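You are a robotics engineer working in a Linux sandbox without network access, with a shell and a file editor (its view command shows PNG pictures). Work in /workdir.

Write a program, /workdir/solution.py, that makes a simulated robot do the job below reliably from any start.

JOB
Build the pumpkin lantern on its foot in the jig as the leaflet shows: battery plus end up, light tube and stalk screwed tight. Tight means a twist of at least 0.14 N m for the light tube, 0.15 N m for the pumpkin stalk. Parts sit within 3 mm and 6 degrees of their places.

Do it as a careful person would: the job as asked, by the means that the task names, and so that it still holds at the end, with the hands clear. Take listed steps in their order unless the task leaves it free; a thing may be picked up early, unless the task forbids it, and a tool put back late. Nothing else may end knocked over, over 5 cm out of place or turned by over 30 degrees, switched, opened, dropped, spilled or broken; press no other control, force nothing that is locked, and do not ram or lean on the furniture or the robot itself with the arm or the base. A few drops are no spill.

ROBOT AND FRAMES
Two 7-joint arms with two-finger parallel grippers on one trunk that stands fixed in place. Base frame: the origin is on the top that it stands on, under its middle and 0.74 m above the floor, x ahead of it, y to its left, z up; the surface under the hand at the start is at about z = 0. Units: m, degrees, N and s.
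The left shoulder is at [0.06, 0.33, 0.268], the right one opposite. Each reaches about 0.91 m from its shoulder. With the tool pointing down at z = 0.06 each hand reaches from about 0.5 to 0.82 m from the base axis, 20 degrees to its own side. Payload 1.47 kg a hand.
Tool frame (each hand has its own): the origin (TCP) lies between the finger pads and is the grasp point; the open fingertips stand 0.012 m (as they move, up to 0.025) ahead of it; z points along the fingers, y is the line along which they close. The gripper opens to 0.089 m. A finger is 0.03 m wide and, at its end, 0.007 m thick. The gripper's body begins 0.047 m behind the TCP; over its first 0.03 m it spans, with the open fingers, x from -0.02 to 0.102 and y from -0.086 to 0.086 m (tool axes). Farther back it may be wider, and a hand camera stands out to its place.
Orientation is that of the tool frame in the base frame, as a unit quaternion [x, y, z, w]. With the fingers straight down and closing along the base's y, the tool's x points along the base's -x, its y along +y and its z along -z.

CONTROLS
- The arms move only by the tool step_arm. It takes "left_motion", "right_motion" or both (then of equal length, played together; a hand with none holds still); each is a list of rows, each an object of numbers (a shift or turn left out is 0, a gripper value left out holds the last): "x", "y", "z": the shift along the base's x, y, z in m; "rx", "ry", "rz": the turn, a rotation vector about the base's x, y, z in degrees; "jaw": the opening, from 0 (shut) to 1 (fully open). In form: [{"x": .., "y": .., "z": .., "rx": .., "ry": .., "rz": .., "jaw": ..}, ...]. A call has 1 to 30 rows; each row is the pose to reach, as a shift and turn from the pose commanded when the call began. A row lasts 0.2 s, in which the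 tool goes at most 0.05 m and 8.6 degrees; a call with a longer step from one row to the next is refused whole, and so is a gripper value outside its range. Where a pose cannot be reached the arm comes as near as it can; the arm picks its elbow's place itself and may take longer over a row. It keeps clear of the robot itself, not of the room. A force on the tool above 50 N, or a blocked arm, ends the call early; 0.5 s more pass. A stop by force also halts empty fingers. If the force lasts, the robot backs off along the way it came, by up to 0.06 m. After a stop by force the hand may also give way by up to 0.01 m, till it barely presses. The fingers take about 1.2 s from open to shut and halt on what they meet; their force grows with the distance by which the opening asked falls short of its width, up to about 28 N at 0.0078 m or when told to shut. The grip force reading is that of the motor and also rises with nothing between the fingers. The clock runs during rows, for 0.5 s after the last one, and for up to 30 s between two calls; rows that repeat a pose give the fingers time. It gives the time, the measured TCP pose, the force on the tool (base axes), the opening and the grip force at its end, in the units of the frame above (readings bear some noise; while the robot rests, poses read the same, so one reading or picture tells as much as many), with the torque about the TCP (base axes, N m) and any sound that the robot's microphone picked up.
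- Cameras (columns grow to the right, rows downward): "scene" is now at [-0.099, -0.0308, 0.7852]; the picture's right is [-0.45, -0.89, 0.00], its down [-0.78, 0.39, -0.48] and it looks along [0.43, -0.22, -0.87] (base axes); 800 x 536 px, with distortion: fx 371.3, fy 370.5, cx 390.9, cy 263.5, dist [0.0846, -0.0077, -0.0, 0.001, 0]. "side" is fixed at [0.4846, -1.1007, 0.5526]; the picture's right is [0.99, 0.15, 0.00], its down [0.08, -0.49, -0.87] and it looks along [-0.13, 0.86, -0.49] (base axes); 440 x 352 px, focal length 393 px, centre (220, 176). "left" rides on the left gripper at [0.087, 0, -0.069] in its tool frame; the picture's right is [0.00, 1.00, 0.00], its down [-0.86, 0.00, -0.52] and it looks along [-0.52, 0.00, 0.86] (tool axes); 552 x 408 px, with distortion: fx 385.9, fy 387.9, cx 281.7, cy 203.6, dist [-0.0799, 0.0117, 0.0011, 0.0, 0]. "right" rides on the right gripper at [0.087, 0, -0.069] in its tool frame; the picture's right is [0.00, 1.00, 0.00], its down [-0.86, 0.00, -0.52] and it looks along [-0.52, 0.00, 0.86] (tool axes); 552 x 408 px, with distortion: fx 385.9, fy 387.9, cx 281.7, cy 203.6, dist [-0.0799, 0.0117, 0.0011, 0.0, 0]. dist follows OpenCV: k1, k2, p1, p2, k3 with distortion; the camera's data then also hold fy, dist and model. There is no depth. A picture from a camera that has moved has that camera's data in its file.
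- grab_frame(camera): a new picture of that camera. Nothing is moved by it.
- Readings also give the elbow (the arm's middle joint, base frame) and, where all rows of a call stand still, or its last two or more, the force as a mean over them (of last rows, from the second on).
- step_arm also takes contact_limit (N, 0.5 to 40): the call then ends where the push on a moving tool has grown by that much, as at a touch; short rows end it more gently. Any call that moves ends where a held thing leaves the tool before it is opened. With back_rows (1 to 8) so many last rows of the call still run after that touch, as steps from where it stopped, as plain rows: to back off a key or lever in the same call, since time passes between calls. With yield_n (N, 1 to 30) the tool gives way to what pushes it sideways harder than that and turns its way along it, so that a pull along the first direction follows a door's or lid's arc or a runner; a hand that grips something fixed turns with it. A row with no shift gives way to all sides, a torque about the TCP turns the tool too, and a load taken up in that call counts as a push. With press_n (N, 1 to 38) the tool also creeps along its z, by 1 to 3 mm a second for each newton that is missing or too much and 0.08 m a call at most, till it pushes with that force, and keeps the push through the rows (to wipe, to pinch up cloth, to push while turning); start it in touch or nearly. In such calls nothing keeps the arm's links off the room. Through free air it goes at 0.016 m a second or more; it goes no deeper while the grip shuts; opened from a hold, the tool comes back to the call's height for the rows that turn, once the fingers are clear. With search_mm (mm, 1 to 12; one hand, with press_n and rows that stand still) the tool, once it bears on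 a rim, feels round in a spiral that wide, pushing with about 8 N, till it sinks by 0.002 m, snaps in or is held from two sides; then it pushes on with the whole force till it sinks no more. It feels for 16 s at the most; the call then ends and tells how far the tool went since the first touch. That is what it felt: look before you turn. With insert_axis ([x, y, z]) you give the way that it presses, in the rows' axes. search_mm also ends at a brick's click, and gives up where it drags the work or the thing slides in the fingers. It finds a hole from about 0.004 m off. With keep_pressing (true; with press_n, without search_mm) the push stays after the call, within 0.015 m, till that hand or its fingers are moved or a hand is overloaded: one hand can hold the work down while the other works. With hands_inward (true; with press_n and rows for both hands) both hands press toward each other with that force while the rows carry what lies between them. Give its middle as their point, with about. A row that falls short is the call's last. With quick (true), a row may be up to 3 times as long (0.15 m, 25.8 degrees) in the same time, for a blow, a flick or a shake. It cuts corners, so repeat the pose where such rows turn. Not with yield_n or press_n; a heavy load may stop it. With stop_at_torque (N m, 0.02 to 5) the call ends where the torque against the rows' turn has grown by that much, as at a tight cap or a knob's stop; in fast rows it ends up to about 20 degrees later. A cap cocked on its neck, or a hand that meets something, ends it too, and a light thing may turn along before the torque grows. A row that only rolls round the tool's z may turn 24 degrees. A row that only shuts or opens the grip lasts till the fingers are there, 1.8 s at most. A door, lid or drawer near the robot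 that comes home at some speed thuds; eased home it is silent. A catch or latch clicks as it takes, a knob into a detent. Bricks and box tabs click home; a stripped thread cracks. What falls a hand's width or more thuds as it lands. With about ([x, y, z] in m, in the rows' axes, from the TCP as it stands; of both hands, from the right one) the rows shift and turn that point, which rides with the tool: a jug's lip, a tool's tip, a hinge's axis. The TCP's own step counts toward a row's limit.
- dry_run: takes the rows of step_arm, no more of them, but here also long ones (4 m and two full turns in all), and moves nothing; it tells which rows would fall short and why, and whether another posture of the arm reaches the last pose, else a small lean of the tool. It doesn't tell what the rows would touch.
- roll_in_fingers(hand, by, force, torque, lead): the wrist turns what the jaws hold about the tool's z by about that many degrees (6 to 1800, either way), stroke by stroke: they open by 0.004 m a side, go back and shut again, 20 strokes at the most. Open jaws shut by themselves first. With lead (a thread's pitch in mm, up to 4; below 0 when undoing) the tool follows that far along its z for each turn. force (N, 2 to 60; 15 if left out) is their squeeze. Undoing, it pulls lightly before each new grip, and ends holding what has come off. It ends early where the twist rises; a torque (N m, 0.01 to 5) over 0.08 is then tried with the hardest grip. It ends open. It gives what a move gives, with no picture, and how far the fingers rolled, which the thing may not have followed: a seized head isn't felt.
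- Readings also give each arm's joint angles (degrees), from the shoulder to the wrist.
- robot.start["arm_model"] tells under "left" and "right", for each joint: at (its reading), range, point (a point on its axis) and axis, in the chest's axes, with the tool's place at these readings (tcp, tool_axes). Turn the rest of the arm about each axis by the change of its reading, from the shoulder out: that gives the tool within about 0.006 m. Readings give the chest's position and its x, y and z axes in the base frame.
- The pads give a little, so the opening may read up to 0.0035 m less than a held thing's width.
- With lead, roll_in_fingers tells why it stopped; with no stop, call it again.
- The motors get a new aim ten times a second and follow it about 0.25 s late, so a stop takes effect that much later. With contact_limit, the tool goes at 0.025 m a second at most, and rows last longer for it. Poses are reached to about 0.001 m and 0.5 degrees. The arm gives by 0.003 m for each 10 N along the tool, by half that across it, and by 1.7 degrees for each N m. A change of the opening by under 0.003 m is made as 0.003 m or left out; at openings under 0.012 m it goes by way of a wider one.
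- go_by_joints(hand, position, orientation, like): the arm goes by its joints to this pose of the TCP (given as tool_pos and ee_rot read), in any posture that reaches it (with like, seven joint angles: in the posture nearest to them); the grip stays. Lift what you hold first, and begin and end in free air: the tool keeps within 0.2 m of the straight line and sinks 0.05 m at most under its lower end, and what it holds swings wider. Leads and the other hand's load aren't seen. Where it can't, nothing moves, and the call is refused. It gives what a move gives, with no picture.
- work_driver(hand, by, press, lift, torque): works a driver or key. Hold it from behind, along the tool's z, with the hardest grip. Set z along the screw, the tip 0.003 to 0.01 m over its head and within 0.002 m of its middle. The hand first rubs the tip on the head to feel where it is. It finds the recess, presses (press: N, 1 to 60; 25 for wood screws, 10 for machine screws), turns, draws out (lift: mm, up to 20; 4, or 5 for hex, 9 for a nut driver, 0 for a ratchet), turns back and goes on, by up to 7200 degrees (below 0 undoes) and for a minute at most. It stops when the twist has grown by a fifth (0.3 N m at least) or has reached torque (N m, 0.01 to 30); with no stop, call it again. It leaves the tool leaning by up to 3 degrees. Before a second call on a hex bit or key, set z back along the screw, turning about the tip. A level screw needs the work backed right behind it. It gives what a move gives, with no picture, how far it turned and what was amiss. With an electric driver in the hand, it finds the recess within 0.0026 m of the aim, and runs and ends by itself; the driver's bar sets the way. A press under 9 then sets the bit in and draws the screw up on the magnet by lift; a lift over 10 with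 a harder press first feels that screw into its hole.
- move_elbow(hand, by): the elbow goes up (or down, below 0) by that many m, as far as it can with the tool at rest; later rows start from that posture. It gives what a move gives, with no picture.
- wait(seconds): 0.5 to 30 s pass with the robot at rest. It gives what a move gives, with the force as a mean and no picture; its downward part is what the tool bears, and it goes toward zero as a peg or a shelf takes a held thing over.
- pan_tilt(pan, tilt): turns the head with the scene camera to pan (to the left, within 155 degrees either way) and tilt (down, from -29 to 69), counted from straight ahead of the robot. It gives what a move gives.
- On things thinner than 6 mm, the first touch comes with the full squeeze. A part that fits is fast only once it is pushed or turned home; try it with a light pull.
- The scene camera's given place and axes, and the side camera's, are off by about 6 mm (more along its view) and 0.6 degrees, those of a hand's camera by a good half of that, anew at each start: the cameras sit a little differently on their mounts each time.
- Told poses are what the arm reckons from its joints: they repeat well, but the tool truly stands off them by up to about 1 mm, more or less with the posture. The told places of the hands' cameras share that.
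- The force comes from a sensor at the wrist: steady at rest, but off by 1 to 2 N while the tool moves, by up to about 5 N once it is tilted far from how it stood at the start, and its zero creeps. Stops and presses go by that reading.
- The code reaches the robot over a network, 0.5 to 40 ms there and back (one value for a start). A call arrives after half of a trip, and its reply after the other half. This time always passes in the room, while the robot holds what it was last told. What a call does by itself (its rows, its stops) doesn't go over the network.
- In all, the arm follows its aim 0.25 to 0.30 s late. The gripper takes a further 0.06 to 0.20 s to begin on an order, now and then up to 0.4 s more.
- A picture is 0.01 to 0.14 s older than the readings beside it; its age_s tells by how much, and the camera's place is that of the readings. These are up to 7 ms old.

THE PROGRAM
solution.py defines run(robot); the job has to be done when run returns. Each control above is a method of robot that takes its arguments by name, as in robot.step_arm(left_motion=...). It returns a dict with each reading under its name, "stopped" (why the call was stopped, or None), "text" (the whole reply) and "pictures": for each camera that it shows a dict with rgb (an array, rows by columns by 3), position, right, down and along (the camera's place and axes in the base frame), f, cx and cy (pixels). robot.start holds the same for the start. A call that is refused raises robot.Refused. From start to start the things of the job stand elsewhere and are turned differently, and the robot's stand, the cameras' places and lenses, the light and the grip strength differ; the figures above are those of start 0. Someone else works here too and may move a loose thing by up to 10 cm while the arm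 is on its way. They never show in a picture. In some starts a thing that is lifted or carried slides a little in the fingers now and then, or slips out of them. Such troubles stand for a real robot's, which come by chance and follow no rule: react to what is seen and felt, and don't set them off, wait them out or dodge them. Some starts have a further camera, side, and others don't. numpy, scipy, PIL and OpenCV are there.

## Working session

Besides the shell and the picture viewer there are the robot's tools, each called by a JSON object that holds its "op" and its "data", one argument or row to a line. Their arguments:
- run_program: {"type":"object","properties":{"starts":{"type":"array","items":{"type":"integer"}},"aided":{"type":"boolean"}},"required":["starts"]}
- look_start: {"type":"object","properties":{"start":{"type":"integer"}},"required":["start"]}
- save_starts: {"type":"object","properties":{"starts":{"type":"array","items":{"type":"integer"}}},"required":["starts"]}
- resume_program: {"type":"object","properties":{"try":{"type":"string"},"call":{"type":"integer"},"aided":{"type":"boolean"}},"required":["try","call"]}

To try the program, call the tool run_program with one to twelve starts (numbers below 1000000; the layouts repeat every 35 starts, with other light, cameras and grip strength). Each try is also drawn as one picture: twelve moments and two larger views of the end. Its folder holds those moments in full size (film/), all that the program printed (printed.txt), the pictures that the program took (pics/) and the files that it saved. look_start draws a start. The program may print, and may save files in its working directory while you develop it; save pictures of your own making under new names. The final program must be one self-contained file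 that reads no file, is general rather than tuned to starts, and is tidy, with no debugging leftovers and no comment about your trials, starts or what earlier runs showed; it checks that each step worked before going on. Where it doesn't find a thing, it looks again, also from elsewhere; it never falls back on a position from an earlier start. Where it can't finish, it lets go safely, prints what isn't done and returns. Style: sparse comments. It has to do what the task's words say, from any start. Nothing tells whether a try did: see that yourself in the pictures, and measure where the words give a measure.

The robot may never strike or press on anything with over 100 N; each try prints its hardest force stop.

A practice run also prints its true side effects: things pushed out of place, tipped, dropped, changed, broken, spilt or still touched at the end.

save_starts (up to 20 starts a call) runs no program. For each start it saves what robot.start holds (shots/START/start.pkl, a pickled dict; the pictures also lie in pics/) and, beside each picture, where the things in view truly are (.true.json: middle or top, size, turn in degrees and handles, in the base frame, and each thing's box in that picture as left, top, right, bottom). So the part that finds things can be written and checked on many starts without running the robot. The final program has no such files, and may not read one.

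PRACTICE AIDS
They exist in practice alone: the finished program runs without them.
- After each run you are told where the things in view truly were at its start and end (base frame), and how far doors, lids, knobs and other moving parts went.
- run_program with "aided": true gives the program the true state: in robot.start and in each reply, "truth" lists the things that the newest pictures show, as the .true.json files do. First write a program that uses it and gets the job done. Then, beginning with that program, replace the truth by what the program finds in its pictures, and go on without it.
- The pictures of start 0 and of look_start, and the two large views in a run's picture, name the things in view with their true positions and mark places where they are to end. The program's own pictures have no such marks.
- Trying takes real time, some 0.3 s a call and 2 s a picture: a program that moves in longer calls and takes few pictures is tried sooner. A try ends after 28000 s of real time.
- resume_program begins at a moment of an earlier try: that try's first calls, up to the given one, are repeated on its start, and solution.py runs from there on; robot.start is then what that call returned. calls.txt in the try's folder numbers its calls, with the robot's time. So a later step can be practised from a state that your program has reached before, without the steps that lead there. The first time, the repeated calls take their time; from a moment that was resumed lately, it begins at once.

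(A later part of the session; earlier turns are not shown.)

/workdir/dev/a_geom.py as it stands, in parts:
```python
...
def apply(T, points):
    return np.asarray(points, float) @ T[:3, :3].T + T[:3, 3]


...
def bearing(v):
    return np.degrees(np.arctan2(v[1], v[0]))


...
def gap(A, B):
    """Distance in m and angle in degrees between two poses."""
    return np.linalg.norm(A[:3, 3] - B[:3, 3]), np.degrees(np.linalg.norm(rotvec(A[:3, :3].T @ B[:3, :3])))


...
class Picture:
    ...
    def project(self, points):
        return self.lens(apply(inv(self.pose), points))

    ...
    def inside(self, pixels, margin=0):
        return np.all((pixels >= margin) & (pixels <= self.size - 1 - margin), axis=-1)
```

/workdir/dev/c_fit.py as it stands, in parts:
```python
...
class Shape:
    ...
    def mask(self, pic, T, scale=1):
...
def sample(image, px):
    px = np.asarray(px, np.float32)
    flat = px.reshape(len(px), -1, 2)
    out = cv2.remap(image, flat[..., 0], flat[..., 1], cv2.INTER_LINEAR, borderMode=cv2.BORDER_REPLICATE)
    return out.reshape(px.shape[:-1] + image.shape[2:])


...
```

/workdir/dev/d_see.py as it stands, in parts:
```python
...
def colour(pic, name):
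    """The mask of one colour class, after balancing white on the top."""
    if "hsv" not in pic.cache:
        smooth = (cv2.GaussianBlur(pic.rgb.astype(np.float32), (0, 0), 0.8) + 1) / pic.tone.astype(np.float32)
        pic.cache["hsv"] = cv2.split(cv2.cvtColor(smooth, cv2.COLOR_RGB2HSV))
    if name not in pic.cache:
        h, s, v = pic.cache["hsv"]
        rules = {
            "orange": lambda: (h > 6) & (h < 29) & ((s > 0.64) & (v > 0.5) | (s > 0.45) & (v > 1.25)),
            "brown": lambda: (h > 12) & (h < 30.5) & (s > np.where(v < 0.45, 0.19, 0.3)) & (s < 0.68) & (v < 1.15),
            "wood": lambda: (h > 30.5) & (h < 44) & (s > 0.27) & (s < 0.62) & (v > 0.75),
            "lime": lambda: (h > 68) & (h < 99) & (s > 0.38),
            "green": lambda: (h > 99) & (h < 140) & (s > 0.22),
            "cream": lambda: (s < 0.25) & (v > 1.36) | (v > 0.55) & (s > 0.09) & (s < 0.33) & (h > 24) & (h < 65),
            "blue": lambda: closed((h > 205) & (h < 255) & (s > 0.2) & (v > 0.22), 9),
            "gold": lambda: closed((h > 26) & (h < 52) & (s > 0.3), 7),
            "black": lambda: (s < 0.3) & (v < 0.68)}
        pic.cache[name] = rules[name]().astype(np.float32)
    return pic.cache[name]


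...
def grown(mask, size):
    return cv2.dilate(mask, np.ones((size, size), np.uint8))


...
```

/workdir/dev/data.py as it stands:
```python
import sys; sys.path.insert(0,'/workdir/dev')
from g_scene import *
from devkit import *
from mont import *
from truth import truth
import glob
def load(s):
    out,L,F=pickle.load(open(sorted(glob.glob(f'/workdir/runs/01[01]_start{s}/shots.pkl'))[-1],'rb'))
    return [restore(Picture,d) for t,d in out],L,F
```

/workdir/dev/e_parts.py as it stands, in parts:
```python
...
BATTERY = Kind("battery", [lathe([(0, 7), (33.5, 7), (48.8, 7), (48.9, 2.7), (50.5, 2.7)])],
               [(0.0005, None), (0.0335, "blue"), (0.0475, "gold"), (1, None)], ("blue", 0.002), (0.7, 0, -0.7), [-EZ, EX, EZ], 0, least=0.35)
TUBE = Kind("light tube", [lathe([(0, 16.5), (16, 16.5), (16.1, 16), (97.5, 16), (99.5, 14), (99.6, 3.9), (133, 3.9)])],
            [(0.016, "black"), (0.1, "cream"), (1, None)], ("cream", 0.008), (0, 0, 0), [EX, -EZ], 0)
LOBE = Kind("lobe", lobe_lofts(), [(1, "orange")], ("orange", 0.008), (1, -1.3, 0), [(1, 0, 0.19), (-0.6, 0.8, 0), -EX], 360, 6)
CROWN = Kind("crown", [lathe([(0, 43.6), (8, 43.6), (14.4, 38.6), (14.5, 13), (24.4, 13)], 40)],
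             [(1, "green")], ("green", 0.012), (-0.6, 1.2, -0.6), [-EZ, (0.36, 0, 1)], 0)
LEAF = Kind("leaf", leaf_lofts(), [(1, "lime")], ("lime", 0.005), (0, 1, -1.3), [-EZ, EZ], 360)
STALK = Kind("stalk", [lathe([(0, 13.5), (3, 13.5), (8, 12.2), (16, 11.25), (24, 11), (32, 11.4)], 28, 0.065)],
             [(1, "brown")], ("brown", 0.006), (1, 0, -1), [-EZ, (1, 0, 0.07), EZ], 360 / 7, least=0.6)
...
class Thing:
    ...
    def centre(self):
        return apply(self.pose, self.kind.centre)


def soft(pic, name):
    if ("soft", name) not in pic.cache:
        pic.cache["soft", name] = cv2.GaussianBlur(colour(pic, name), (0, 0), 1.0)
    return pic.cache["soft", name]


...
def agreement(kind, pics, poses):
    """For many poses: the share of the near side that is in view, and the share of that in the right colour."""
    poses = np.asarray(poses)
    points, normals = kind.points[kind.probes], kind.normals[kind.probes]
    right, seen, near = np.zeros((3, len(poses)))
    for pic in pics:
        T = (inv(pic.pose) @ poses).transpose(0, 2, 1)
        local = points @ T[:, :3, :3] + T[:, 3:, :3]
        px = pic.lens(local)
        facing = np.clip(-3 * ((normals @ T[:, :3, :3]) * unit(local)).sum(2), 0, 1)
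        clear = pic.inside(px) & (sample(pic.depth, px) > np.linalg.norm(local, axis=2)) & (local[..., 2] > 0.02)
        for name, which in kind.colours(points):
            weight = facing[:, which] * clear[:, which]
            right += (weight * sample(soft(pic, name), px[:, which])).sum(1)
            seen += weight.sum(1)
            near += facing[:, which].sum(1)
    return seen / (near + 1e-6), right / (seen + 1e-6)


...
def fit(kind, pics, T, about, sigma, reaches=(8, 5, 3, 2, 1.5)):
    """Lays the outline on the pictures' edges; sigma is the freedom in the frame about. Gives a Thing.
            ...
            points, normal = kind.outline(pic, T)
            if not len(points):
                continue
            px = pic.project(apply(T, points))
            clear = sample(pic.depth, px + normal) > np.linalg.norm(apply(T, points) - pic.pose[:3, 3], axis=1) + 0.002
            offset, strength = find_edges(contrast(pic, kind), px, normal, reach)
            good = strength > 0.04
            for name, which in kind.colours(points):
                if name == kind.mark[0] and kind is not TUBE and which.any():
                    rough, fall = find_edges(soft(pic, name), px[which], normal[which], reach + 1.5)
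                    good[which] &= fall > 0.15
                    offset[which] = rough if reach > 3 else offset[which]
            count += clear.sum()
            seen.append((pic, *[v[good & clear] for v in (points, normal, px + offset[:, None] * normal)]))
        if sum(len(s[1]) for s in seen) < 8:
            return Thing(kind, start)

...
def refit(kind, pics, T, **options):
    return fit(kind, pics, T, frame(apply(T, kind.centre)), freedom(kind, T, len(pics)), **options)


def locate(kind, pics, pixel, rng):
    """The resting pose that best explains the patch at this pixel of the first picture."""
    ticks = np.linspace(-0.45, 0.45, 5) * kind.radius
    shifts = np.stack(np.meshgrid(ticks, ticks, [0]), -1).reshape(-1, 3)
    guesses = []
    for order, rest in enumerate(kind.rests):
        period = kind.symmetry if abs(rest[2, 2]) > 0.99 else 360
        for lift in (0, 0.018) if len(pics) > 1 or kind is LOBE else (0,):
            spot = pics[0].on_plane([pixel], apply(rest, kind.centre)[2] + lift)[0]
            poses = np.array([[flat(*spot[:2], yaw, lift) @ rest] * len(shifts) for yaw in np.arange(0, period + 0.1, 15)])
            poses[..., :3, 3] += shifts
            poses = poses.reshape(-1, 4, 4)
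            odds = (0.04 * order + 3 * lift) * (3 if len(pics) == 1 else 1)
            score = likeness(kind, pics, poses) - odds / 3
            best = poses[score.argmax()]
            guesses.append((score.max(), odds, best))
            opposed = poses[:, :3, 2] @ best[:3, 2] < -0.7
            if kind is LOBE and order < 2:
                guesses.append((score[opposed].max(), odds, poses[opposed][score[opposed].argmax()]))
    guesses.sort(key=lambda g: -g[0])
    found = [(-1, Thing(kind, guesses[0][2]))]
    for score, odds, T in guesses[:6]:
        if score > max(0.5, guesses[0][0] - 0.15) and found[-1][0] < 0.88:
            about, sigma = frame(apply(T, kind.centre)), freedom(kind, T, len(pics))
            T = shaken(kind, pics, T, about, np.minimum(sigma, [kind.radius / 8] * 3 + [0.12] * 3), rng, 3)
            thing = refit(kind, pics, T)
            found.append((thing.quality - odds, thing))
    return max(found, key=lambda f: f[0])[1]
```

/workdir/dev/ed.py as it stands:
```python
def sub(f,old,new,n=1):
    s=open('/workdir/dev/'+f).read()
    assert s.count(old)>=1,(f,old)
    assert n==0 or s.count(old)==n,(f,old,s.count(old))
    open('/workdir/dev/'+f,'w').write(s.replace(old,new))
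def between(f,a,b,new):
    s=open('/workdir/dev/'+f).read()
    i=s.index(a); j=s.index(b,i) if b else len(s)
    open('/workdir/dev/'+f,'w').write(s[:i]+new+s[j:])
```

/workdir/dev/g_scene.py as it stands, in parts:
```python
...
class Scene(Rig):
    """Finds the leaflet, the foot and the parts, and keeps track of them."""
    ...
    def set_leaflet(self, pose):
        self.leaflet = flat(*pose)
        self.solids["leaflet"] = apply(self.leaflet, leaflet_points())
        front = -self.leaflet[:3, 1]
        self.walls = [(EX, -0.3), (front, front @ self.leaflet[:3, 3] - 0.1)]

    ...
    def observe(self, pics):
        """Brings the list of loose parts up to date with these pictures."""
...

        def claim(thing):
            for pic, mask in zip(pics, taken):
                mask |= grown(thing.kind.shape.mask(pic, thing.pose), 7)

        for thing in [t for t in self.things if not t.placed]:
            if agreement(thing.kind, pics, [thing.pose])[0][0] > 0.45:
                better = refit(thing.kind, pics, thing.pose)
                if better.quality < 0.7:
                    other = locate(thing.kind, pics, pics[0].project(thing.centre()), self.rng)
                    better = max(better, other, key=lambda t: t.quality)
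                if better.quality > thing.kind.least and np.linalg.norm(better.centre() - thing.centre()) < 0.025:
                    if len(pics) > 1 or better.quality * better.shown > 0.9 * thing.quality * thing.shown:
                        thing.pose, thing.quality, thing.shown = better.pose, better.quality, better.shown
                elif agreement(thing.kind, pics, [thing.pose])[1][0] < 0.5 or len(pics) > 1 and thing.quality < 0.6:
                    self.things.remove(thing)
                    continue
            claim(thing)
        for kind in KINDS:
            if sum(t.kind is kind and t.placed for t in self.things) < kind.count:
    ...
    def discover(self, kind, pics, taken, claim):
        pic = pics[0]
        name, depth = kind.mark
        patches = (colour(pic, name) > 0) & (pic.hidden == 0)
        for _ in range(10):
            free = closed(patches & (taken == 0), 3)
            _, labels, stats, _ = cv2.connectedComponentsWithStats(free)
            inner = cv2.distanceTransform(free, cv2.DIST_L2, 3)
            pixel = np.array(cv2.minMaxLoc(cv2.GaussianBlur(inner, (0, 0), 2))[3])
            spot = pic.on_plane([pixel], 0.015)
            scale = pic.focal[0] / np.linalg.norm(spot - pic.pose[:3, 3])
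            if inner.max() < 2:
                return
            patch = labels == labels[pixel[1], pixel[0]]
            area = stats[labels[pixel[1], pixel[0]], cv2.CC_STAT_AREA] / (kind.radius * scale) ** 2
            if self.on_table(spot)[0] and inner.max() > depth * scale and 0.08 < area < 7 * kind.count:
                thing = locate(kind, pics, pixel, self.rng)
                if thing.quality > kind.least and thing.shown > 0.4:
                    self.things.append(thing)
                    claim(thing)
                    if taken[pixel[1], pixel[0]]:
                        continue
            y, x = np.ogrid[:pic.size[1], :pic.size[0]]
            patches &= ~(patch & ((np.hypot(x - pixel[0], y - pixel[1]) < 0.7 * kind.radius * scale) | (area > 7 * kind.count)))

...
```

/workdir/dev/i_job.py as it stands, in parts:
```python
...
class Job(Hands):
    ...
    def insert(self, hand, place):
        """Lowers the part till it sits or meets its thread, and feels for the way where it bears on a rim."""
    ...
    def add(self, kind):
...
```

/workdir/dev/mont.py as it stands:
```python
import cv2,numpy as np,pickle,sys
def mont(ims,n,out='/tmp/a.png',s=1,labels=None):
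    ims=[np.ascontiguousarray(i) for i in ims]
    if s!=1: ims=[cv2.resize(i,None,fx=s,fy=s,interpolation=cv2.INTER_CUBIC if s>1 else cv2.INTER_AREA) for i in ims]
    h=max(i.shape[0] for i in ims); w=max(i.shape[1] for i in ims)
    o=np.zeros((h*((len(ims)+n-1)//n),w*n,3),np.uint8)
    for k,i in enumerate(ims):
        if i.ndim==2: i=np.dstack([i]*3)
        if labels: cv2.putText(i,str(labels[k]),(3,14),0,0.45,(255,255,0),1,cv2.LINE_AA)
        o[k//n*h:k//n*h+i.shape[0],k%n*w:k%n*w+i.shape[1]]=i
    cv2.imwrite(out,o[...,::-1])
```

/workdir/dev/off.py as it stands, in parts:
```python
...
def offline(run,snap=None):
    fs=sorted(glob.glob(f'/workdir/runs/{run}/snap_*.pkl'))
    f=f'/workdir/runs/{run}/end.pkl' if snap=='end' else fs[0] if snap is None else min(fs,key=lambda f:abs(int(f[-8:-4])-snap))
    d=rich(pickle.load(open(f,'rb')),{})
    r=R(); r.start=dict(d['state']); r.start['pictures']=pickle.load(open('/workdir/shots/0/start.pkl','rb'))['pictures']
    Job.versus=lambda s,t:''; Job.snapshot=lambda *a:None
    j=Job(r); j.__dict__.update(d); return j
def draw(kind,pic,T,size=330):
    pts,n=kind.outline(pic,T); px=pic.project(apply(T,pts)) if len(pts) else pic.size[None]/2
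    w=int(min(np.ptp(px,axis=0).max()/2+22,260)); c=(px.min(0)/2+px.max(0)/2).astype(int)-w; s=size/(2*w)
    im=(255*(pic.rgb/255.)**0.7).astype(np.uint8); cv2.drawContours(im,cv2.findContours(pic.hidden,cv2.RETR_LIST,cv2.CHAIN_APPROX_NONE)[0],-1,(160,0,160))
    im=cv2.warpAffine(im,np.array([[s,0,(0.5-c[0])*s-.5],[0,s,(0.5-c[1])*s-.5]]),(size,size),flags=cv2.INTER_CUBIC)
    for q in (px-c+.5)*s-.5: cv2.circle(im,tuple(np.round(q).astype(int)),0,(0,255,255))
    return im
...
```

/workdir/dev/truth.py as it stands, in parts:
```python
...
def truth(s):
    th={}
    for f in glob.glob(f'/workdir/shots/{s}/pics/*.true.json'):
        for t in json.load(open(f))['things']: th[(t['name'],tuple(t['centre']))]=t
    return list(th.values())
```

```bash
cd /workdir/runs; cat 018_start3/log.txt | cut -c1-220 | head -120
```

```text
[23] cal left 5 0.9389438943894389 [ 0.98 -1.74 -2.39] [-0.1  -0.32 -0.08] [ 375.42 -189.96    0.01] 15.060251511763857
[47] cal right 5 0.9700499168053245 [ 0.45 -3.3   0.59] [-0.45  0.01 -0.06] [ 374.73 -189.54   -0.07] 15.653790724115602
[59] === add battery 11
[65] posture [ 14.   2.  23. 129.  -4.  49.  70.] [ 37.   1.   0. 129.  -4.  49.  70.]
[74] pick battery right q0.72 d1.8 a0.0 tilt0 w0.014 True [ 0.4  -0.06  0.02]
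[78] grip right 0.0136 28.2
[83] held battery right right q0.74 s0.84 [-0.27 -0.69 -0.13] [ 1.15 -0.73  0.77]
[88] down right [-0.27  0.9  26.8 ] F [-0.3 -0.3  0.7] M [ 0.04 -0.01  0.  ] 0.0136 ["right joints allow a turn about the tool's z of: [170.0, -190.0]", 'stopped in row 3 (right hand): the force on the tool changed by as
[93] stopped step_arm stopped in row 5 (right hand): it sank and bears again, or is held from two sides; the commanded pose is now the measured one
[93] felt right [ 0.33 -0.66  2.7 ] F [-0.4 -0.1  1.2] M [-0.01  0.    0.  ] 0.0136 ["right joints allow a turn about the tool's z of: [160.0, -180.0]", 'the right tool went since the first touch: [-0.0008, -0.0009, -0.0
[94] down right [ 0.64  0.02 -1.4 ] F [-1.8 -1.   5.5] M [0.   0.06 0.01] 0.0136 ["right joints allow a turn about the tool's z of: [160.0, -180.0]"]
[102] review [('battery', 0.85)]
[102] === add light tube 10
[112] pick light tube right q0.82 d2.9 a0.4 tilt0 w0.032 False [ 0.35 -0.37  0.02]
[116] grip right 0.0324 27.9
[126] held light tube left right q0.87 s0.99 [-0.33 -1.22 -0.98] [-0.11 -0.38 -0.18]
[128] held light tube left right q0.85 s0.99 [-0.32 -1.11 -0.96] [-0.11 -0.38 -0.16]
[132] grip left 0.032 27.5
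[132] forces [ 0.6 -0.3 -1.1] [-1.7  0.3 -0.1]
[140] held light tube left left q0.51 s0.92 [-4.81  2.52 -0.14] [  0.01 -23.6   17.46]
[145] down left [0.12 0.12 3.67] F [-0.4  0.6 -0.8] M [-0.09 -0.02  0.03] 0.032 ["left joints allow a turn about the tool's z of: [150.0, -260.0]"]
[145] recentre (np.float64(0.0054928832174064015), np.float64(23.355541309621724))
[150] stopped roll_in_fingers the jaws are shut, and hold nothing
[150] roll left [ -0.06   0.75 118.99] F [-0.5  0.5 -0.1] M [-0.07 -0.05 -0.01] 0.0 ['fingers rolled: 0.0', 'strokes: 0', 'stopped: the jaws are shut, and hold nothing']
[158] proud -4.871771612438625 True False
[164] review [('battery', 1.0), ('light tube', 0.18)]
[168] review [('light tube', 0.14)]
[172] review [('light tube', 0.25)]
[172] TROUBLE add not in its place: light tube | review:1824 < add:1849
[173] === add light tube 9
[192] pick light tube left q0.85 d0.7 a0.5 tilt30 w0.032 False [ 0.21 -0.19  0.02]
[196] grip left 0.0324 28.0
[210] held light tube right left q0.86 s0.98 [ 0.55  0.95 -2.28] [-0.59  3.36  1.07]
[212] held light tube right left q0.81 s0.95 [ 2.09 -0.1   0.76] [ 0.76 -0.07  0.14]
[216] grip right 0.0316 27.8
[216] forces [-0.7  0.7 -1. ] [ 0.   0.  -0.3]
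[224] held light tube right right q0.68 s0.99 [-0.98  0.08 -0.79] [-0.02  0.37 -1.8 ]
[228] down right [0.08 0.59 5.49] F [-0.7 -1.6  0.5] M [-0.04  0.03  0.  ] 0.0316 ["right joints allow a turn about the tool's z of: [30.0, -360.0]", 'stopped in row 4 (right hand): the force on the tool changed by as mu
[280] roll right [  0.57  -1.77 117.36] F [ 0.2 -0.2  0.2] M [0.02 0.03 0.  ] 0.0472 ['fingers rolled: 720.0', 'strokes: 5']
[318] stopped roll_in_fingers the twist at the wrist rose to the torque asked for
[318] roll right [ -0.2   -0.98 116.56] F [ 0.3 -0.3  0.2] M [0.05 0.06 0.  ] 0.0472 ['fingers rolled: 358.0', 'strokes: 4', 'stopped: the twist at the wrist rose to the torque asked for']
[325] proud -0.09362439473734052 True False
[331] review [('battery', 1.0), ('light tube', 0.42)]
[335] review [('light tube', 0.99)]
[356] cal right 5 0.9684684684684685 [ 1.42 -2.45  0.35] [-0.26 -0.18  0.1 ] [ 374.8  -189.55   -0.05] -42.60506096492265
[381] cal left 5 0.9317180616740088 [ 0.9  -2.57 -2.08] [-0.27 -0.27 -0.15] [ 375.39 -190.03   -0.02] -42.90107690732309
[381] === add lobe 9
[396] pick lobe right q0.81 d0.5 a1.1 tilt11 w0.012 False [ 0.43 -0.28  0.02]
[400] grip right 0.012 28.1
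[409] held lobe left right q0.92 s0.72 [ 1.98  1.24 -1.12] [0.39 0.87 0.86]
[411] held lobe left right q0.87 s0.73 [-0.13  0.97 -0.68] [-0.65  0.92 -0.06]
[415] grip left 0.012 27.6
[415] forces [ 0.7 -0.1 -1.2] [-1.5  0.6  0.3]
[423] held lobe left left q0.80 s0.73 [-2.21 -0.04  1.16] [-0.22  0.57 -0.23]
[431] down left [ 0.09  0.02 -0.24] F [-1.2  1.7  5.3] M [-0.02  0.06 -0.02] 0.012 ["left joints allow a turn about the tool's z of: [160.0, -250.0]"]
[434] === add lobe 8
[449] pick lobe right q0.87 d0.8 a0.2 tilt11 w0.012 False [ 0.48 -0.12  0.02]
[453] grip right 0.012 27.6
[462] held lobe left right q0.95 s0.58 [ 0.94  1.3  -0.61] [0.73 0.7  1.1 ]
[464] held lobe left right q0.92 s0.55 [-0.45  1.27 -0.14] [0.71 0.61 0.74]
[468] grip left 0.012 28.4
[468] forces [ 0.8  0.1 -1.1] [-1.5  0.4  0.4]
[477] held lobe left left q0.77 s0.75 [-1.27  0.28  1.54] [-0.18  0.51  0.18]
[484] down left [ 0.56  0.05 -0.49] F [-1.5  1.4  4.4] M [ 0.01  0.04 -0.03] 0.012 ["left joints allow a turn about the tool's z of: [80.0, -310.0]"]
[487] === add lobe 7
[502] pick lobe right q0.88 d1.5 a0.7 tilt11 w0.012 False [ 0.34 -0.07  0.02]
[507] grip right 0.012 27.6
[518] held lobe left right q0.91 s0.58 [-0.44  1.16  0.48] [0.34 0.12 1.09]
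[520] held lobe left right q0.89 s0.55 [1.34 0.72 0.78] [0.29 1.61 1.58]
[524] grip left 0.012 28.0
[524] forces [ 2.   0.1 -1.3] [-3.3  0.2  1. ]
[533] held lobe left left q0.90 s0.77 [-2.95 -0.91  3.38] [0.08 0.86 0.33]
[541] down left [-0.47  1.18 -0.25] F [-0.8  1.6  4.4] M [ 0.02 -0.04  0.  ] 0.012 ["left joints allow a turn about the tool's z of: [220.0, -170.0]"]
[544] === add lobe 6
[557] pick lobe right q0.91 d0.1 a0.2 tilt11 w0.012 False [ 0.49 -0.46  0.02]
[562] grip right 0.012 27.7
[570] held lobe left right q0.94 s0.72 [ 2.31  0.9  -1.44] [0.25 1.09 1.15]
[572] held lobe left right q0.89 s0.73 [-0.52  1.14 -0.76] [-0.06  0.43  0.37]
[576] grip left 0.012 27.8
[576] forces [ 1.2  0.3 -1.4] [-1.8 -0.4  0.5]
[587] held lobe left left q0.88 s0.75 [-1.76  0.33  2.53] [-0.64  0.25 -0.  ]
[595] down left [ 0.01  0.16 -0.54] F [-0.9  0.9  4.1] M [0.01 0.   0.  ] 0.012 ["left joints allow a turn about the tool's z of: [30.0, -350.0]"]
[597] === add lobe 5
[612] pick lobe right q0.90 d1.6 a1.1 tilt11 w0.012 False [ 0.5  -0.21  0.02]
[617] grip right 0.012 28.2
[625] held lobe left right q0.94 s0.59 [ 2.58  1.17 -0.82] [0.53 0.75 0.77]
[628] held lobe left right q0.91 s0.54 [ 0.77  0.88 -0.48] [-0.38  0.9   0.12]
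[631] grip left 0.012 27.7
[631] forces [ 1.  -0.1 -0.9] [-1.9  0.3  0.2]
[642] held lobe left left q0.91 s0.75 [-2.67 -0.87  3.15] [-0.42  1.44 -0.35]
[650] down left [-1.17  1.59 13.03] F [-0.4  0.5  0.7] M [-0.09 -0.06  0.  ] 0.012 ["left joints allow a turn about the tool's z of: [280.0, -110.0]", 'stopped in row 6 (left hand): the force on the tool changed by as mu
[652] down left [-0.23  1.27 12.52] F [-0.3  0.6  0.6] M [-0.08 -0.05  0.  ] 0.012 ["left joints allow a turn about the tool's z of: [280.0, -110.0]", 'stopped in row 4 (left hand): the force on the tool changed by as mu
[654] down left [-0.33  0.46 12.22] F [-0.1  0.5  0.8] M [-0.1  -0.06 -0.01] 0.012 ["left joints allow a turn about the tool's z of: [280.0, -110.0]", 'stopped in row 5 (left hand): the force on the tool changed by as mu
[657] down left [-1.52 -0.1  12.43] F [-0.2  0.1  0.9] M [-0.07 -0.06 -0.01] 0.012 ["left joints allow a turn about the tool's z of: [280.0, -110.0]", 'stopped in row 5 (left hand): the force on the tool changed by as mu
[659] down left [ 1.78 -0.47 12.03] F [-0.2  0.3  1. ] M [-0.04 -0.07 -0.01] 0.0124 ["left joints allow a turn about the tool's z of: [280.0, -110.0]", 'stopped in row 5 (left hand): the force on the tool changed by as m
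[662] down left [-1.44  1.4  11.62] F [-0.2  0.2  1.1] M [-0.06 -0.01  0.  ] 0.0124 ["left joints allow a turn about the tool's z of: [280.0, -110.0]", 'stopped in row 5 (left hand): the force on the tool changed by as m
[664] down left [ 0.17 -2.4  11.74] F [-0.5  0.5  1.2] M [-0.04 -0.06  0.  ] 0.0124 ["left joints allow a turn about the tool's z of: [280.0, -110.0]", 'stopped in row 5 (left hand): the force on the tool changed by as m
[667] down left [ 1.93  2.11 11.23] F [-0.1  0.4  1.1] M [ 0.   -0.08  0.  ] 0.0124 ["left joints allow a turn about the tool's z of: [280.0, -110.0]", 'stopped in row 5 (left hand): the force on the tool changed by as m
[670] down left [-2.85 -0.22 11.32] F [-0.4  0.3  0.6] M [-0.06 -0.04  0.  ] 0.0124 ["left joints allow a turn about the tool's z of: [280.0, -110.0]", 'stopped in row 5 (left hand): the force on the tool changed by as m
[672] down left [ 2.1  -2.49 10.84] F [-0.1  0.5  0.5] M [-0.04 -0.05  0.  ] 0.012 ["left joints allow a turn about the tool's z of: [280.0, -110.0]", 'stopped in row 5 (left hand): the force on the tool changed by as mu
[675] down left [-0.41  2.81 -2.47] F [-0.9  0.4  1.2] M [-0.03 -0.03  0.  ] 0.012 ["left joints allow a turn about the tool's z of: [280.0, -110.0]"]
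[678] === add lobe 4
[682] posture [ 98. -42.   7.  90. -36.  54. 117.] [ 43. -51.  16.  91.  28.  51.  79.]
[696] pick lobe right q0.92 d1.4 a0.6 tilt9 w0.012 False [ 0.79 -0.39  0.02]
[700] grip right 0.012 27.5
[705] refused right it found no way there; nothing moved [ 15.  14.  -4. 108. -55.   1.  49.] [[  23.  -11.   -0.  139. -109.  -53.   66.]
 [  22.    4.   -1.  154.  -86.  -50.   28.]]
[716] held lobe left right q0.85 s1.00 [ 1.19  1.54 -0.26] [-0.14 -0.2   0.9 ]
[718] held lobe left right q0.85 s1.00 [0.55 1.46 0.  ] [-0.55  0.35  0.47]
[722] grip left 0.012 28.0
[722] forces [-0.5 -0.1 -1.4] [-0.6  0.8  0. ]
[736] held lobe left left q0.91 s0.78 [ 1.19 -0.3   1.11] [-0.5  -0.5  -0.26]
[744] down left [ 0.2   0.58 -0.78] F [-1.2  0.2  3.4] M [-0.02 -0.04 -0.01] 0.012 ["left joints allow a turn about the tool's z of: [340.0, -40.0]"]
[749] review [('lobe', 0.88), ('light tube', 0.48), ('lobe', 0.81), ('lobe', 0.94), ('lobe', 0.93), ('lobe', 0.91), ('battery', 1.0), ('lobe', 0.69)]
[755] review [('light tube', 0.46)]
[760] review [('light tube', 0.46)]
[760] TROUBLE add not in its place: light tube | review:1824 < add:1849
[760] === add light tube 3
[825] TROUBLE add no loose light tube was found | fetch:1664 < add:1839
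[825] === add light tube 6
```

```bash
cd /workdir/dev; python3 - <<'E'
from ed import *
sub('d_see.py','(v > 0.55) & (s > 0.09) & (s < 0.33) & (h > 24) & (h < 65)','(v > 0.48) & (s > 0.065) & (s < 0.33) & (h > 22) & (h < 65)')
sub('e_parts.py','if name == kind.mark[0] and kind is not TUBE and which.any():','if len(kind.paint) == 1:')
E
cat > /tmp/t1.py <<'E'
import sys; sys.path.insert(0,'/workdir/dev')
from off import *
for run in ('018_start0','018_start3','018_start4'):
    j=offline(run,'end')
    for f in sorted(glob.glob(f'/workdir/runs/{run}/snap_*.pkl')):
        j=offline(run,int(f[-8:-4]))
        for tag,t,kind,pics,T,pads,T0,sigma in j.LOG:
            if kind in (TUBE,BATTERY):
                if tag=='held':
                    s=fit(kind,pics,T0,pads,sigma)
                else: s=refit(kind,pics,T)
                print(run,tag,round(t),kind.name,[p.hand for p in pics],round(s.quality,2),round(s.shown,2),agreement(kind,pics,[s.pose])[1],np.round(gap(s.pose,T),4))
E
python3 /tmp/t1.py | sort -u; python3 t_det.py 1 10 2 12 14 20 25
```

```text
018_start0 held 125 light tube ['left'] 0.83 0.83 [0.91] [0.   2.58]
018_start0 held 128 light tube ['left', 'left'] 0.81 0.9 [0.9] [0.   0.38]
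018_start0 held 139 light tube ['left'] 0.7 1.0 [0.83] [ 0.   10.19]
018_start0 held 187 light tube ['left'] 0.59 0.99 [0.75] [0.01 6.26]
018_start0 held 194 light tube ['left'] 0.55 0.89 [0.85] [0.  0.1]
018_start0 held 200 light tube ['left'] 0.55 0.89 [0.8] [0.   0.28]
018_start0 held 206 light tube ['left'] 0.45 0.89 [0.63] [0.   0.74]
018_start0 held 213 light tube ['left'] 0.49 0.83 [0.62] [0.   0.67]
018_start0 held 215 light tube ['left'] 0.47 0.84 [0.65] [0.   0.73]
018_start0 held 87 battery ['right'] 0.82 0.83 [0.89] [0.   1.31]
018_start0 pick 111 light tube ['right', 'right'] 0.82 0.97 [0.96] [0.   0.05]
018_start0 pick 79 battery ['right', 'right'] 0.75 1.0 [0.8] [0.   0.01]
018_start3 held 126 light tube ['left'] 0.86 0.99 [0.91] [0.   0.13]
018_start3 held 128 light tube ['left', 'left'] 0.83 0.99 [0.91] [0.   0.31]
018_start3 held 140 light tube ['left'] 0.8 1.0 [0.8] [ 0.04 27.92]
018_start3 held 83 battery ['right'] 0.87 0.84 [0.81] [0.   1.11]
018_start3 pick 112 light tube ['right', 'right'] 0.82 0.98 [0.93] [0.   0.04]
018_start3 pick 74 battery ['right', 'right'] 0.83 1.0 [0.81] [0.   0.03]
1 time 7.7 8 wood 2384
 batt 3mm q0.86 t0/0; lobe 1mm q0.95 t101/79 x11; lobe 4mm q0.93 t96/86 x6; lobe 1mm q0.97 t101/79 x11; lobe 1mm q0.97 t101/79 x11; lobe 1mm q0.96 t102/79 x12; lobe 2mm q0.94 t100/79 x10; crow 2mm q0.97 t0/0; leaf 2mm q0.93 t0/0; ligh 1mm q0.91 t90/90; stal 1mm q0.89 t0/0;
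  extra []
10 time 7.9 8 wood 2730
 batt 2mm q0.87 t0/0; lobe 2mm q0.98 t101/79 x11; lobe 2mm q0.98 t101/79 x11; lobe 3mm q0.77 t101/79 x11; lobe 1mm q0.92 t101/101 x11; lobe 1mm q0.97 t101/79 x11; lobe 6mm q0.52 t101/101 x11; crow 2mm q0.97 t0/0; leaf 3mm q0.81 t180/0; ligh 2mm q0.91 t90/90; stal 3mm q0.94 t0/0;
  extra [('light tube', array([0.31, 0.74, 0.07]), np.float64(0.61)), ('stalk', array([ 0.52, -0.31,  0.01]), np.float64(0.95))]
2 time 5.6 9 wood 2654
 batt 3mm q0.71 t0/0; lobe 2mm q0.96 t101/79 x11; lobe 6mm q0.92 t101/101 x11; lobe 2mm q0.94 t100/79 x10; lobe 2mm q0.96 t100/79 x10; lobe 2mm q0.86 t94/86 x4; lobe 4mm q0.80 t100/79 x10; crow 4mm q0.98 t0/0; leaf 1mm q0.97 t0/0; ligh 3mm q0.95 t90/90; stal 3mm q0.89 t0/0;
  extra [('stalk', array([0.13, 0.57, 0.01]), np.float64(0.7)), ('stalk', array([ 0.08, -0.83,  0.02]), np.float64(0.75)), ('light tube', array([ 0.01, -0.76,  0.01]), np.float64(0.48))]
12 time 3.7 7 wood 2674
 batt 3mm q0.97 t0/0; lobe 2mm q0.94 t101/79 x11; lobe 2mm q0.97 t101/79 x11; lobe 2mm q0.95 t102/79 x12; lobe 2mm q0.88 t102/79 x12; lobe 1mm q0.93 t101/79 x11; lobe 2mm q0.96 t101/101 x11; crow 2mm q0.98 t0/0; leaf 2mm q0.70 t180/0; ligh 1mm q0.91 t0/0; stal 3mm q0.85 t0/0;
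  extra [('light tube', array([0.25, 0.63, 0.02]), np.float64(0.59))]
14 time 7.8 9 wood 2652
 batt 1mm q0.78 t0/0; lobe 3mm q0.97 t102/79 x12; lobe 4mm q0.92 t101/79 x11; lobe 3mm q0.94 t100/79 x10; lobe 3mm q0.97 t101/79 x11; lobe 3mm q0.97 t101/79 x11; lobe 1mm q0.98 t101/79 x11; crow 3mm q0.97 t0/0; leaf 3mm q0.97 t0/0; ligh 19mm q0.72 t90/90; stal 3mm q0.91 t0/0;
  extra [('light tube', array([ 0.21, -0.58,  0.02]), np.float64(0.56)), ('light tube', array([-0.14, -0.23,  0.02]), np.float64(0.48)), ('light tube', array([ 0.95, -0.54,  0.02]), np.float64(0.46)), ('light tube', array([ 0.75, -0.74,  0.02]), np.float64(0.52)), ('light tube', array([-0.12, -0.31,  0.02]), np.float64(0.49)), ('light tube', array([ 0.35, -0.73,  0.02]), np.float64(0.53))]
20 time 5.0 8 wood 2644
 batt 2mm q0.69 t0/0; lobe 2mm q0.95 t100/79 x10; lobe 2mm q0.91 t89/90 x127; lobe 1mm q0.95 t101/79 x11; lobe 2mm q0.98 t101/79 x11; lobe 2mm q0.96 t101/79 x11; lobe 2mm q0.97 t101/79 x11; crow 1mm q0.99 t0/0; leaf 2mm q0.98 t0/0; ligh 2mm q0.91 t90/90; stal 2mm q0.75 t0/0;
  extra []
25 time 6.0 8 wood 2652
 batt 5mm q0.77 t0/0; lobe 3mm q0.93 t101/79 x11; lobe 2mm q0.93 t101/79 x11; lobe 2mm q0.95 t101/79 x11; lobe 2mm q0.93 t102/79 x12; lobe 2mm q0.92 t90/90 x127; lobe 3mm q0.97 t100/101 x10; crow 4mm q0.98 t0/0; leaf 2mm q0.95 t0/0; ligh 0mm q0.88 t90/90; stal 3mm q0.95 t0/0;
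  extra [('light tube', array([0.24, 0.62, 0.02]), np.float64(0.72)), ('light tube', array([0.1 , 0.48, 0.02]), np.float64(0.47))]
```

```bash
cd /workdir/dev; cat > t_fp.py <<'E'
from data import *
from off import draw
NAME={'battery':BATTERY,'pumpkin lobe':LOBE,'light tube':TUBE,'pumpkin crown':CROWN,'pumpkin leaf':LEAF,'pumpkin stalk':STALK}
def mid(t):
    V=t.kind.shape.vertices; return apply(t.pose,(V.min(0)+V.max(0))/2)
class R: pass
ims=[];lab=[]
for s in map(int,sys.argv[1:]):
    P,L,F=load(s); r=R(); r.start=pickle.load(open(f'/workdir/shots/{s}/start.pkl','rb'))
    sc=Scene(r); sc.set_leaflet((L[0,3],L[1,3],bearing(L[:3,0]))); sc.foot=F
    done=set()
    for p in P:
        sc.observe([p])
        for u in sc.things:
            if id(u) in done: continue
            done.add(id(u)); u.keep=u
            if not any(NAME.get(t['name']) is u.kind and np.linalg.norm(mid(u)-t['centre'])<0.015 for t in truth(s)):
                ims.append(draw(u.kind,p,u.pose,260)); lab.append(f'{s} {u.kind.name} {u.quality:.2f} {u.shown:.2f}')
mont(ims,5,labels=lab)
E
python3 t_fp.py 10 2 12 14 25 1 20
```

```text
(no output)
```

View /tmp/a.png

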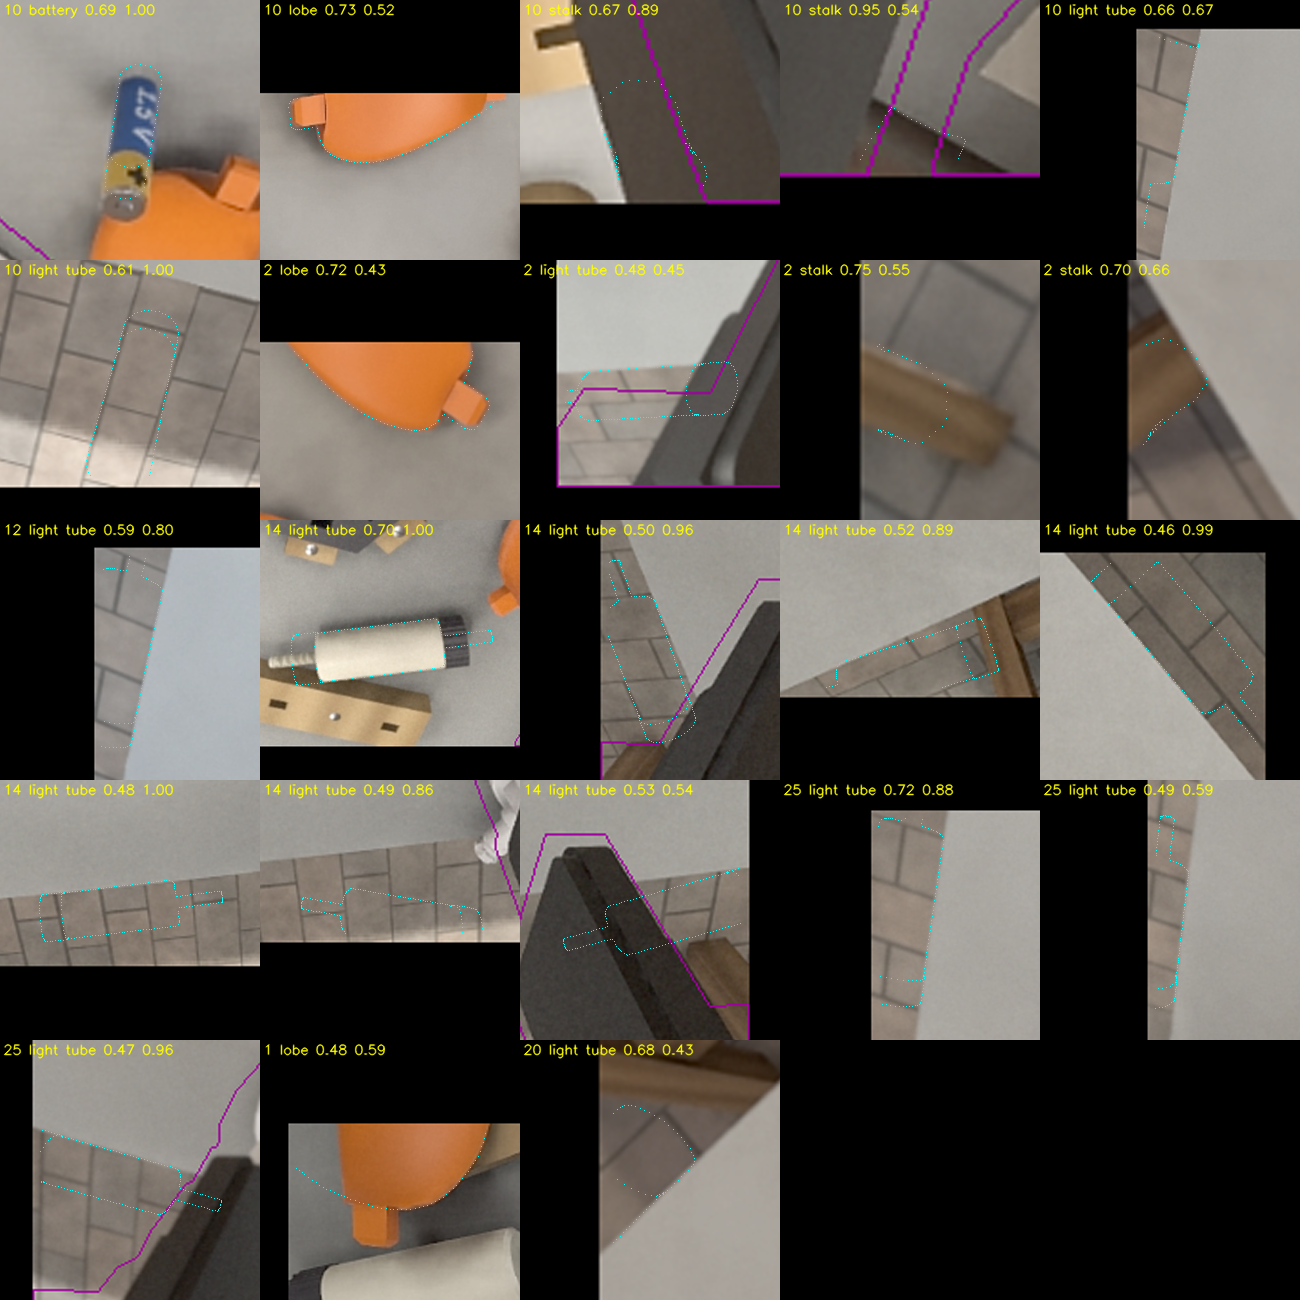

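```bash
cd /workdir/dev; python3 - <<'E'
from ed import *
sub('g_scene.py','''                if thing.quality > kind.least and thing.shown > 0.4:
''','''                mask = kind.shape.mask(pic, thing.pose)
                spill = patches[grown(mask, 17) > grown(mask, 7) | pic.hidden | taken].sum() / (grown(mask, 17) > grown(mask, 7)).sum()
                if thing.quality > kind.least and thing.shown > (0.4 if kind is LOBE else 0.6) and (kind is LOBE or spill < 0.12):
''')
sub('g_scene.py','''spill = patches[grown(mask, 17) > grown(mask, 7) | pic.hidden | taken].sum() / (grown(mask, 17) > grown(mask, 7)).sum()''',
 '''spill = (colour(pic, name) * (pic.hidden | taken == 0))[grown(mask, 17) > grown(mask, 7)].mean()''')
sub('e_parts.py','''            weight = facing[:, which] * clear[:, which]
            right += (weight * sample(soft(pic, name), px[:, which])).sum(1)
            seen += weight.sum(1)
            near += facing[:, which].sum(1)
''','''            weight = facing[:, which] / np.sqrt(which.sum())
            right += (weight * clear[:, which] * sample(soft(pic, name), px[:, which])).sum(1)
            seen += (weight * clear[:, which]).sum(1)
            near += weight.sum(1)
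''')
sub('e_parts.py','if kind is LOBE and order < 2:','if abs(rest[2, 2]) < 0.5:')
E
sed -i 's/(pic.hidden | taken == 0)/((pic.hidden | taken) == 0)/' g_scene.py
python3 t_det.py 1 10 2 12 14 20 25; python3 /tmp/t1.py | sort -u
```

```text
1 time 8.9 8 wood 2384
 MISS battery[0.41, 0.295, 0.025]; lobe 1mm q0.95 t101/79 x11; lobe 4mm q0.93 t96/86 x6; lobe 1mm q0.97 t101/79 x11; lobe 1mm q0.97 t101/79 x11; lobe 1mm q0.96 t102/79 x12; lobe 2mm q0.94 t100/79 x10; crow 2mm q0.97 t0/0; leaf 2mm q0.93 t0/0; ligh 1mm q0.91 t90/90; stal 1mm q0.89 t0/0;
  extra []
10 time 10.1 8 wood 2730
 batt 1mm q0.87 t0/0; lobe 2mm q0.98 t101/79 x11; lobe 2mm q0.98 t101/79 x11; lobe 3mm q0.77 t101/79 x11; lobe 1mm q0.92 t101/101 x11; lobe 1mm q0.97 t101/79 x11; lobe 7mm q0.52 t101/101 x11; crow 2mm q0.97 t0/0; leaf 3mm q0.81 t180/0; ligh 2mm q0.91 t90/90; stal 3mm q0.95 t0/0;
  extra []
2 time 8.8 9 wood 2654
 batt 3mm q0.71 t0/0; lobe 2mm q0.96 t101/79 x11; lobe 5mm q0.93 t101/101 x11; lobe 2mm q0.94 t100/79 x10; lobe 2mm q0.96 t100/79 x10; lobe 2mm q0.86 t94/86 x4; lobe 4mm q0.80 t100/79 x10; crow 4mm q0.98 t0/0; leaf 1mm q0.97 t0/0; ligh 3mm q0.96 t90/90; stal 3mm q0.89 t0/0;
  extra []
12 time 5.7 7 wood 2674
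 batt 3mm q0.98 t0/0; lobe 2mm q0.94 t101/79 x11; lobe 2mm q0.97 t101/79 x11; lobe 2mm q0.95 t102/79 x12; lobe 2mm q0.88 t102/79 x12; lobe 1mm q0.93 t101/79 x11; lobe 22mm q0.77 t101/101 x11; crow 2mm q0.98 t0/0; leaf 2mm q0.69 t180/0; ligh 1mm q0.91 t0/0; stal 2mm q0.85 t0/0;
  extra []
14 time 8.7 9 wood 2650
 batt 2mm q0.78 t0/0; lobe 3mm q0.97 t102/79 x12; lobe 4mm q0.92 t101/79 x11; lobe 3mm q0.93 t100/79 x10; lobe 3mm q0.97 t101/79 x11; lobe 3mm q0.97 t101/79 x11; lobe 1mm q0.98 t101/79 x11; crow 3mm q0.97 t0/0; leaf 3mm q0.97 t0/0; ligh 1mm q0.95 t90/90; stal 3mm q0.92 t0/0;
  extra []
20 time 5.8 8 wood 2644
 batt 1mm q0.68 t0/0; lobe 2mm q0.95 t100/79 x10; lobe 2mm q0.91 t89/90 x127; lobe 1mm q0.95 t101/79 x11; lobe 2mm q0.98 t101/79 x11; lobe 2mm q0.96 t101/79 x11; lobe 2mm q0.97 t101/79 x11; crow 1mm q0.99 t0/0; leaf 2mm q0.98 t0/0; ligh 2mm q0.91 t90/90; stal 2mm q0.75 t0/0;
  extra []
25 time 7.7 8 wood 2652
 batt 3mm q0.85 t0/0; lobe 3mm q0.93 t101/79 x11; lobe 2mm q0.93 t101/79 x11; lobe 1mm q0.95 t101/79 x11; lobe 2mm q0.93 t102/79 x12; lobe 2mm q0.92 t90/90 x127; lobe 3mm q0.97 t100/101 x10; crow 4mm q0.98 t0/0; leaf 2mm q0.95 t0/0; ligh 0mm q0.88 t90/90; stal 3mm q0.95 t0/0;
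  extra []
018_start0 held 125 light tube ['left'] 0.83 0.83 [0.91] [0.   2.58]
018_start0 held 128 light tube ['left', 'left'] 0.81 0.9 [0.9] [0.   0.38]
018_start0 held 139 light tube ['left'] 0.7 1.0 [0.84] [ 0.   10.19]
018_start0 held 187 light tube ['left'] 0.6 1.0 [0.76] [0.01 6.26]
018_start0 held 194 light tube ['left'] 0.54 0.9 [0.79] [0.  0.1]
018_start0 held 200 light tube ['left'] 0.52 0.9 [0.74] [0.   0.28]
018_start0 held 206 light tube ['left'] 0.42 0.9 [0.58] [0.   0.74]
018_start0 held 213 light tube ['left'] 0.46 0.84 [0.58] [0.   0.67]
018_start0 held 215 light tube ['left'] 0.43 0.85 [0.6] [0.   0.73]
018_start0 held 87 battery ['right'] 0.82 0.83 [0.88] [0.   1.31]
018_start0 pick 111 light tube ['right', 'right'] 0.82 0.97 [0.97] [0.   0.05]
018_start0 pick 79 battery ['right', 'right'] 0.74 1.0 [0.79] [0.   0.01]
018_start3 held 126 light tube ['left'] 0.86 0.99 [0.9] [0.   0.13]
018_start3 held 128 light tube ['left', 'left'] 0.83 0.99 [0.9] [0.   0.31]
018_start3 held 140 light tube ['left'] 0.8 1.0 [0.81] [ 0.04 27.92]
018_start3 held 83 battery ['right'] 0.87 0.83 [0.82] [0.   1.11]
018_start3 pick 112 light tube ['right', 'right'] 0.82 0.98 [0.94] [0.   0.04]
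018_start3 pick 74 battery ['right', 'right'] 0.83 1.0 [0.81] [0.   0.03]
```

```bash
cd /workdir/dev; python3 - <<'E'
from ed import *
sub('g_scene.py','''                if better.quality < 0.7:
                    other = locate(thing.kind, pics, pics[0].project(thing.centre()), self.rng)
                    better = max(better, other, key=lambda t: t.quality)
''','''                if better.quality < 0.86:
                    other = locate(thing.kind, pics, pics[0].project(thing.centre()), self.rng)
                    better = max(better, other, key=lambda t: t.quality)
''')
sub('g_scene.py','''                if thing.quality > kind.least and thing.shown > (0.4''','''                if kind is BATTERY: print(thing.centre(), thing.quality, thing.shown, spill)  # TMP
                if thing.quality > kind.least and thing.shown > (0.4''')
E
python3 t_det.py 1 10 12; sed -i '/# TMP/d' g_scene.py
```

```text
[0.41 0.3  0.02] 0.9230134968167358 0.9999998204247617 0.0
[0.41 0.3  0.03] 0.0 0.0 0.0
[0.41 0.29 0.02] 0.9790154236463321 0.45622288986678866 0.0
[0.41 0.29 0.02] 0.9508038844471249 0.31781370152482574 0.0
1 time 9.5 8 wood 2384
 MISS battery[0.41, 0.295, 0.025]; lobe 1mm q0.95 t101/79 x11; lobe 4mm q0.92 t96/86 x6; lobe 1mm q0.97 t101/79 x11; lobe 1mm q0.97 t101/79 x11; lobe 2mm q0.96 t102/79 x12; lobe 2mm q0.94 t100/79 x10; crow 2mm q0.97 t0/0; leaf 2mm q0.93 t0/0; ligh 1mm q0.91 t90/90; stal 1mm q0.89 t0/0;
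  extra []
[0.54 0.16 0.01] 0.6699944957564326 0.999999829072032 0.0
10 time 11.4 8 wood 2730
 batt 1mm q0.87 t0/0; lobe 2mm q0.98 t101/79 x11; lobe 2mm q0.98 t101/79 x11; lobe 3mm q0.77 t101/79 x11; lobe 1mm q0.92 t101/101 x11; lobe 1mm q0.97 t101/79 x11; lobe 6mm q0.51 t100/101 x10; crow 2mm q0.97 t0/0; leaf 3mm q0.81 t180/0; ligh 2mm q0.91 t90/90; stal 3mm q0.93 t0/0;
  extra []
[0.4  0.1  0.02] 0.8564593127663145 0.9999998232711199 0.0
12 time 7.7 7 wood 2674
 batt 3mm q0.98 t0/0; lobe 2mm q0.94 t101/79 x11; lobe 2mm q0.97 t101/79 x11; lobe 2mm q0.95 t102/79 x12; lobe 2mm q0.88 t102/79 x12; lobe 1mm q0.94 t101/79 x11; lobe 22mm q0.77 t101/101 x11; crow 2mm q0.98 t0/0; leaf 2mm q0.70 t180/0; ligh 1mm q0.91 t0/0; stal 3mm q0.85 t0/0;
  extra []
```

```bash
cd /workdir/dev; cat > /tmp/t2.py <<'E'
import sys; sys.path.insert(0,'/workdir/dev')
from data import *
from off import draw
ims=[];lab=[]
class R: pass
for s,K in ((1,BATTERY),(10,LEAF),(12,LEAF)):
    P,L,F=load(s); r=R(); r.start=pickle.load(open(f'/workdir/shots/{s}/start.pkl','rb'))
    sc=Scene(r); sc.set_leaflet((L[0,3],L[1,3],bearing(L[:3,0]))); sc.foot=F
    last=None
    for p in P:
        sc.observe([p])
        us=[u for u in sc.things if u.kind is K]
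        if us: last=us[0]
        if last and p.inside(p.project(last.centre()),-20):
            ims.append(draw(K,p,last.pose,260)); lab.append(f'{s} {len(us)} {last.quality:.2f} {last.shown:.2f} {agreement(K,[p],[last.pose])[0][0]:.2f} {agreement(K,[p],[last.pose])[1][0]:.2f}')
mont(ims,5,labels=lab)
E
python3 /tmp/t2.py
```

```text
(no output)
```

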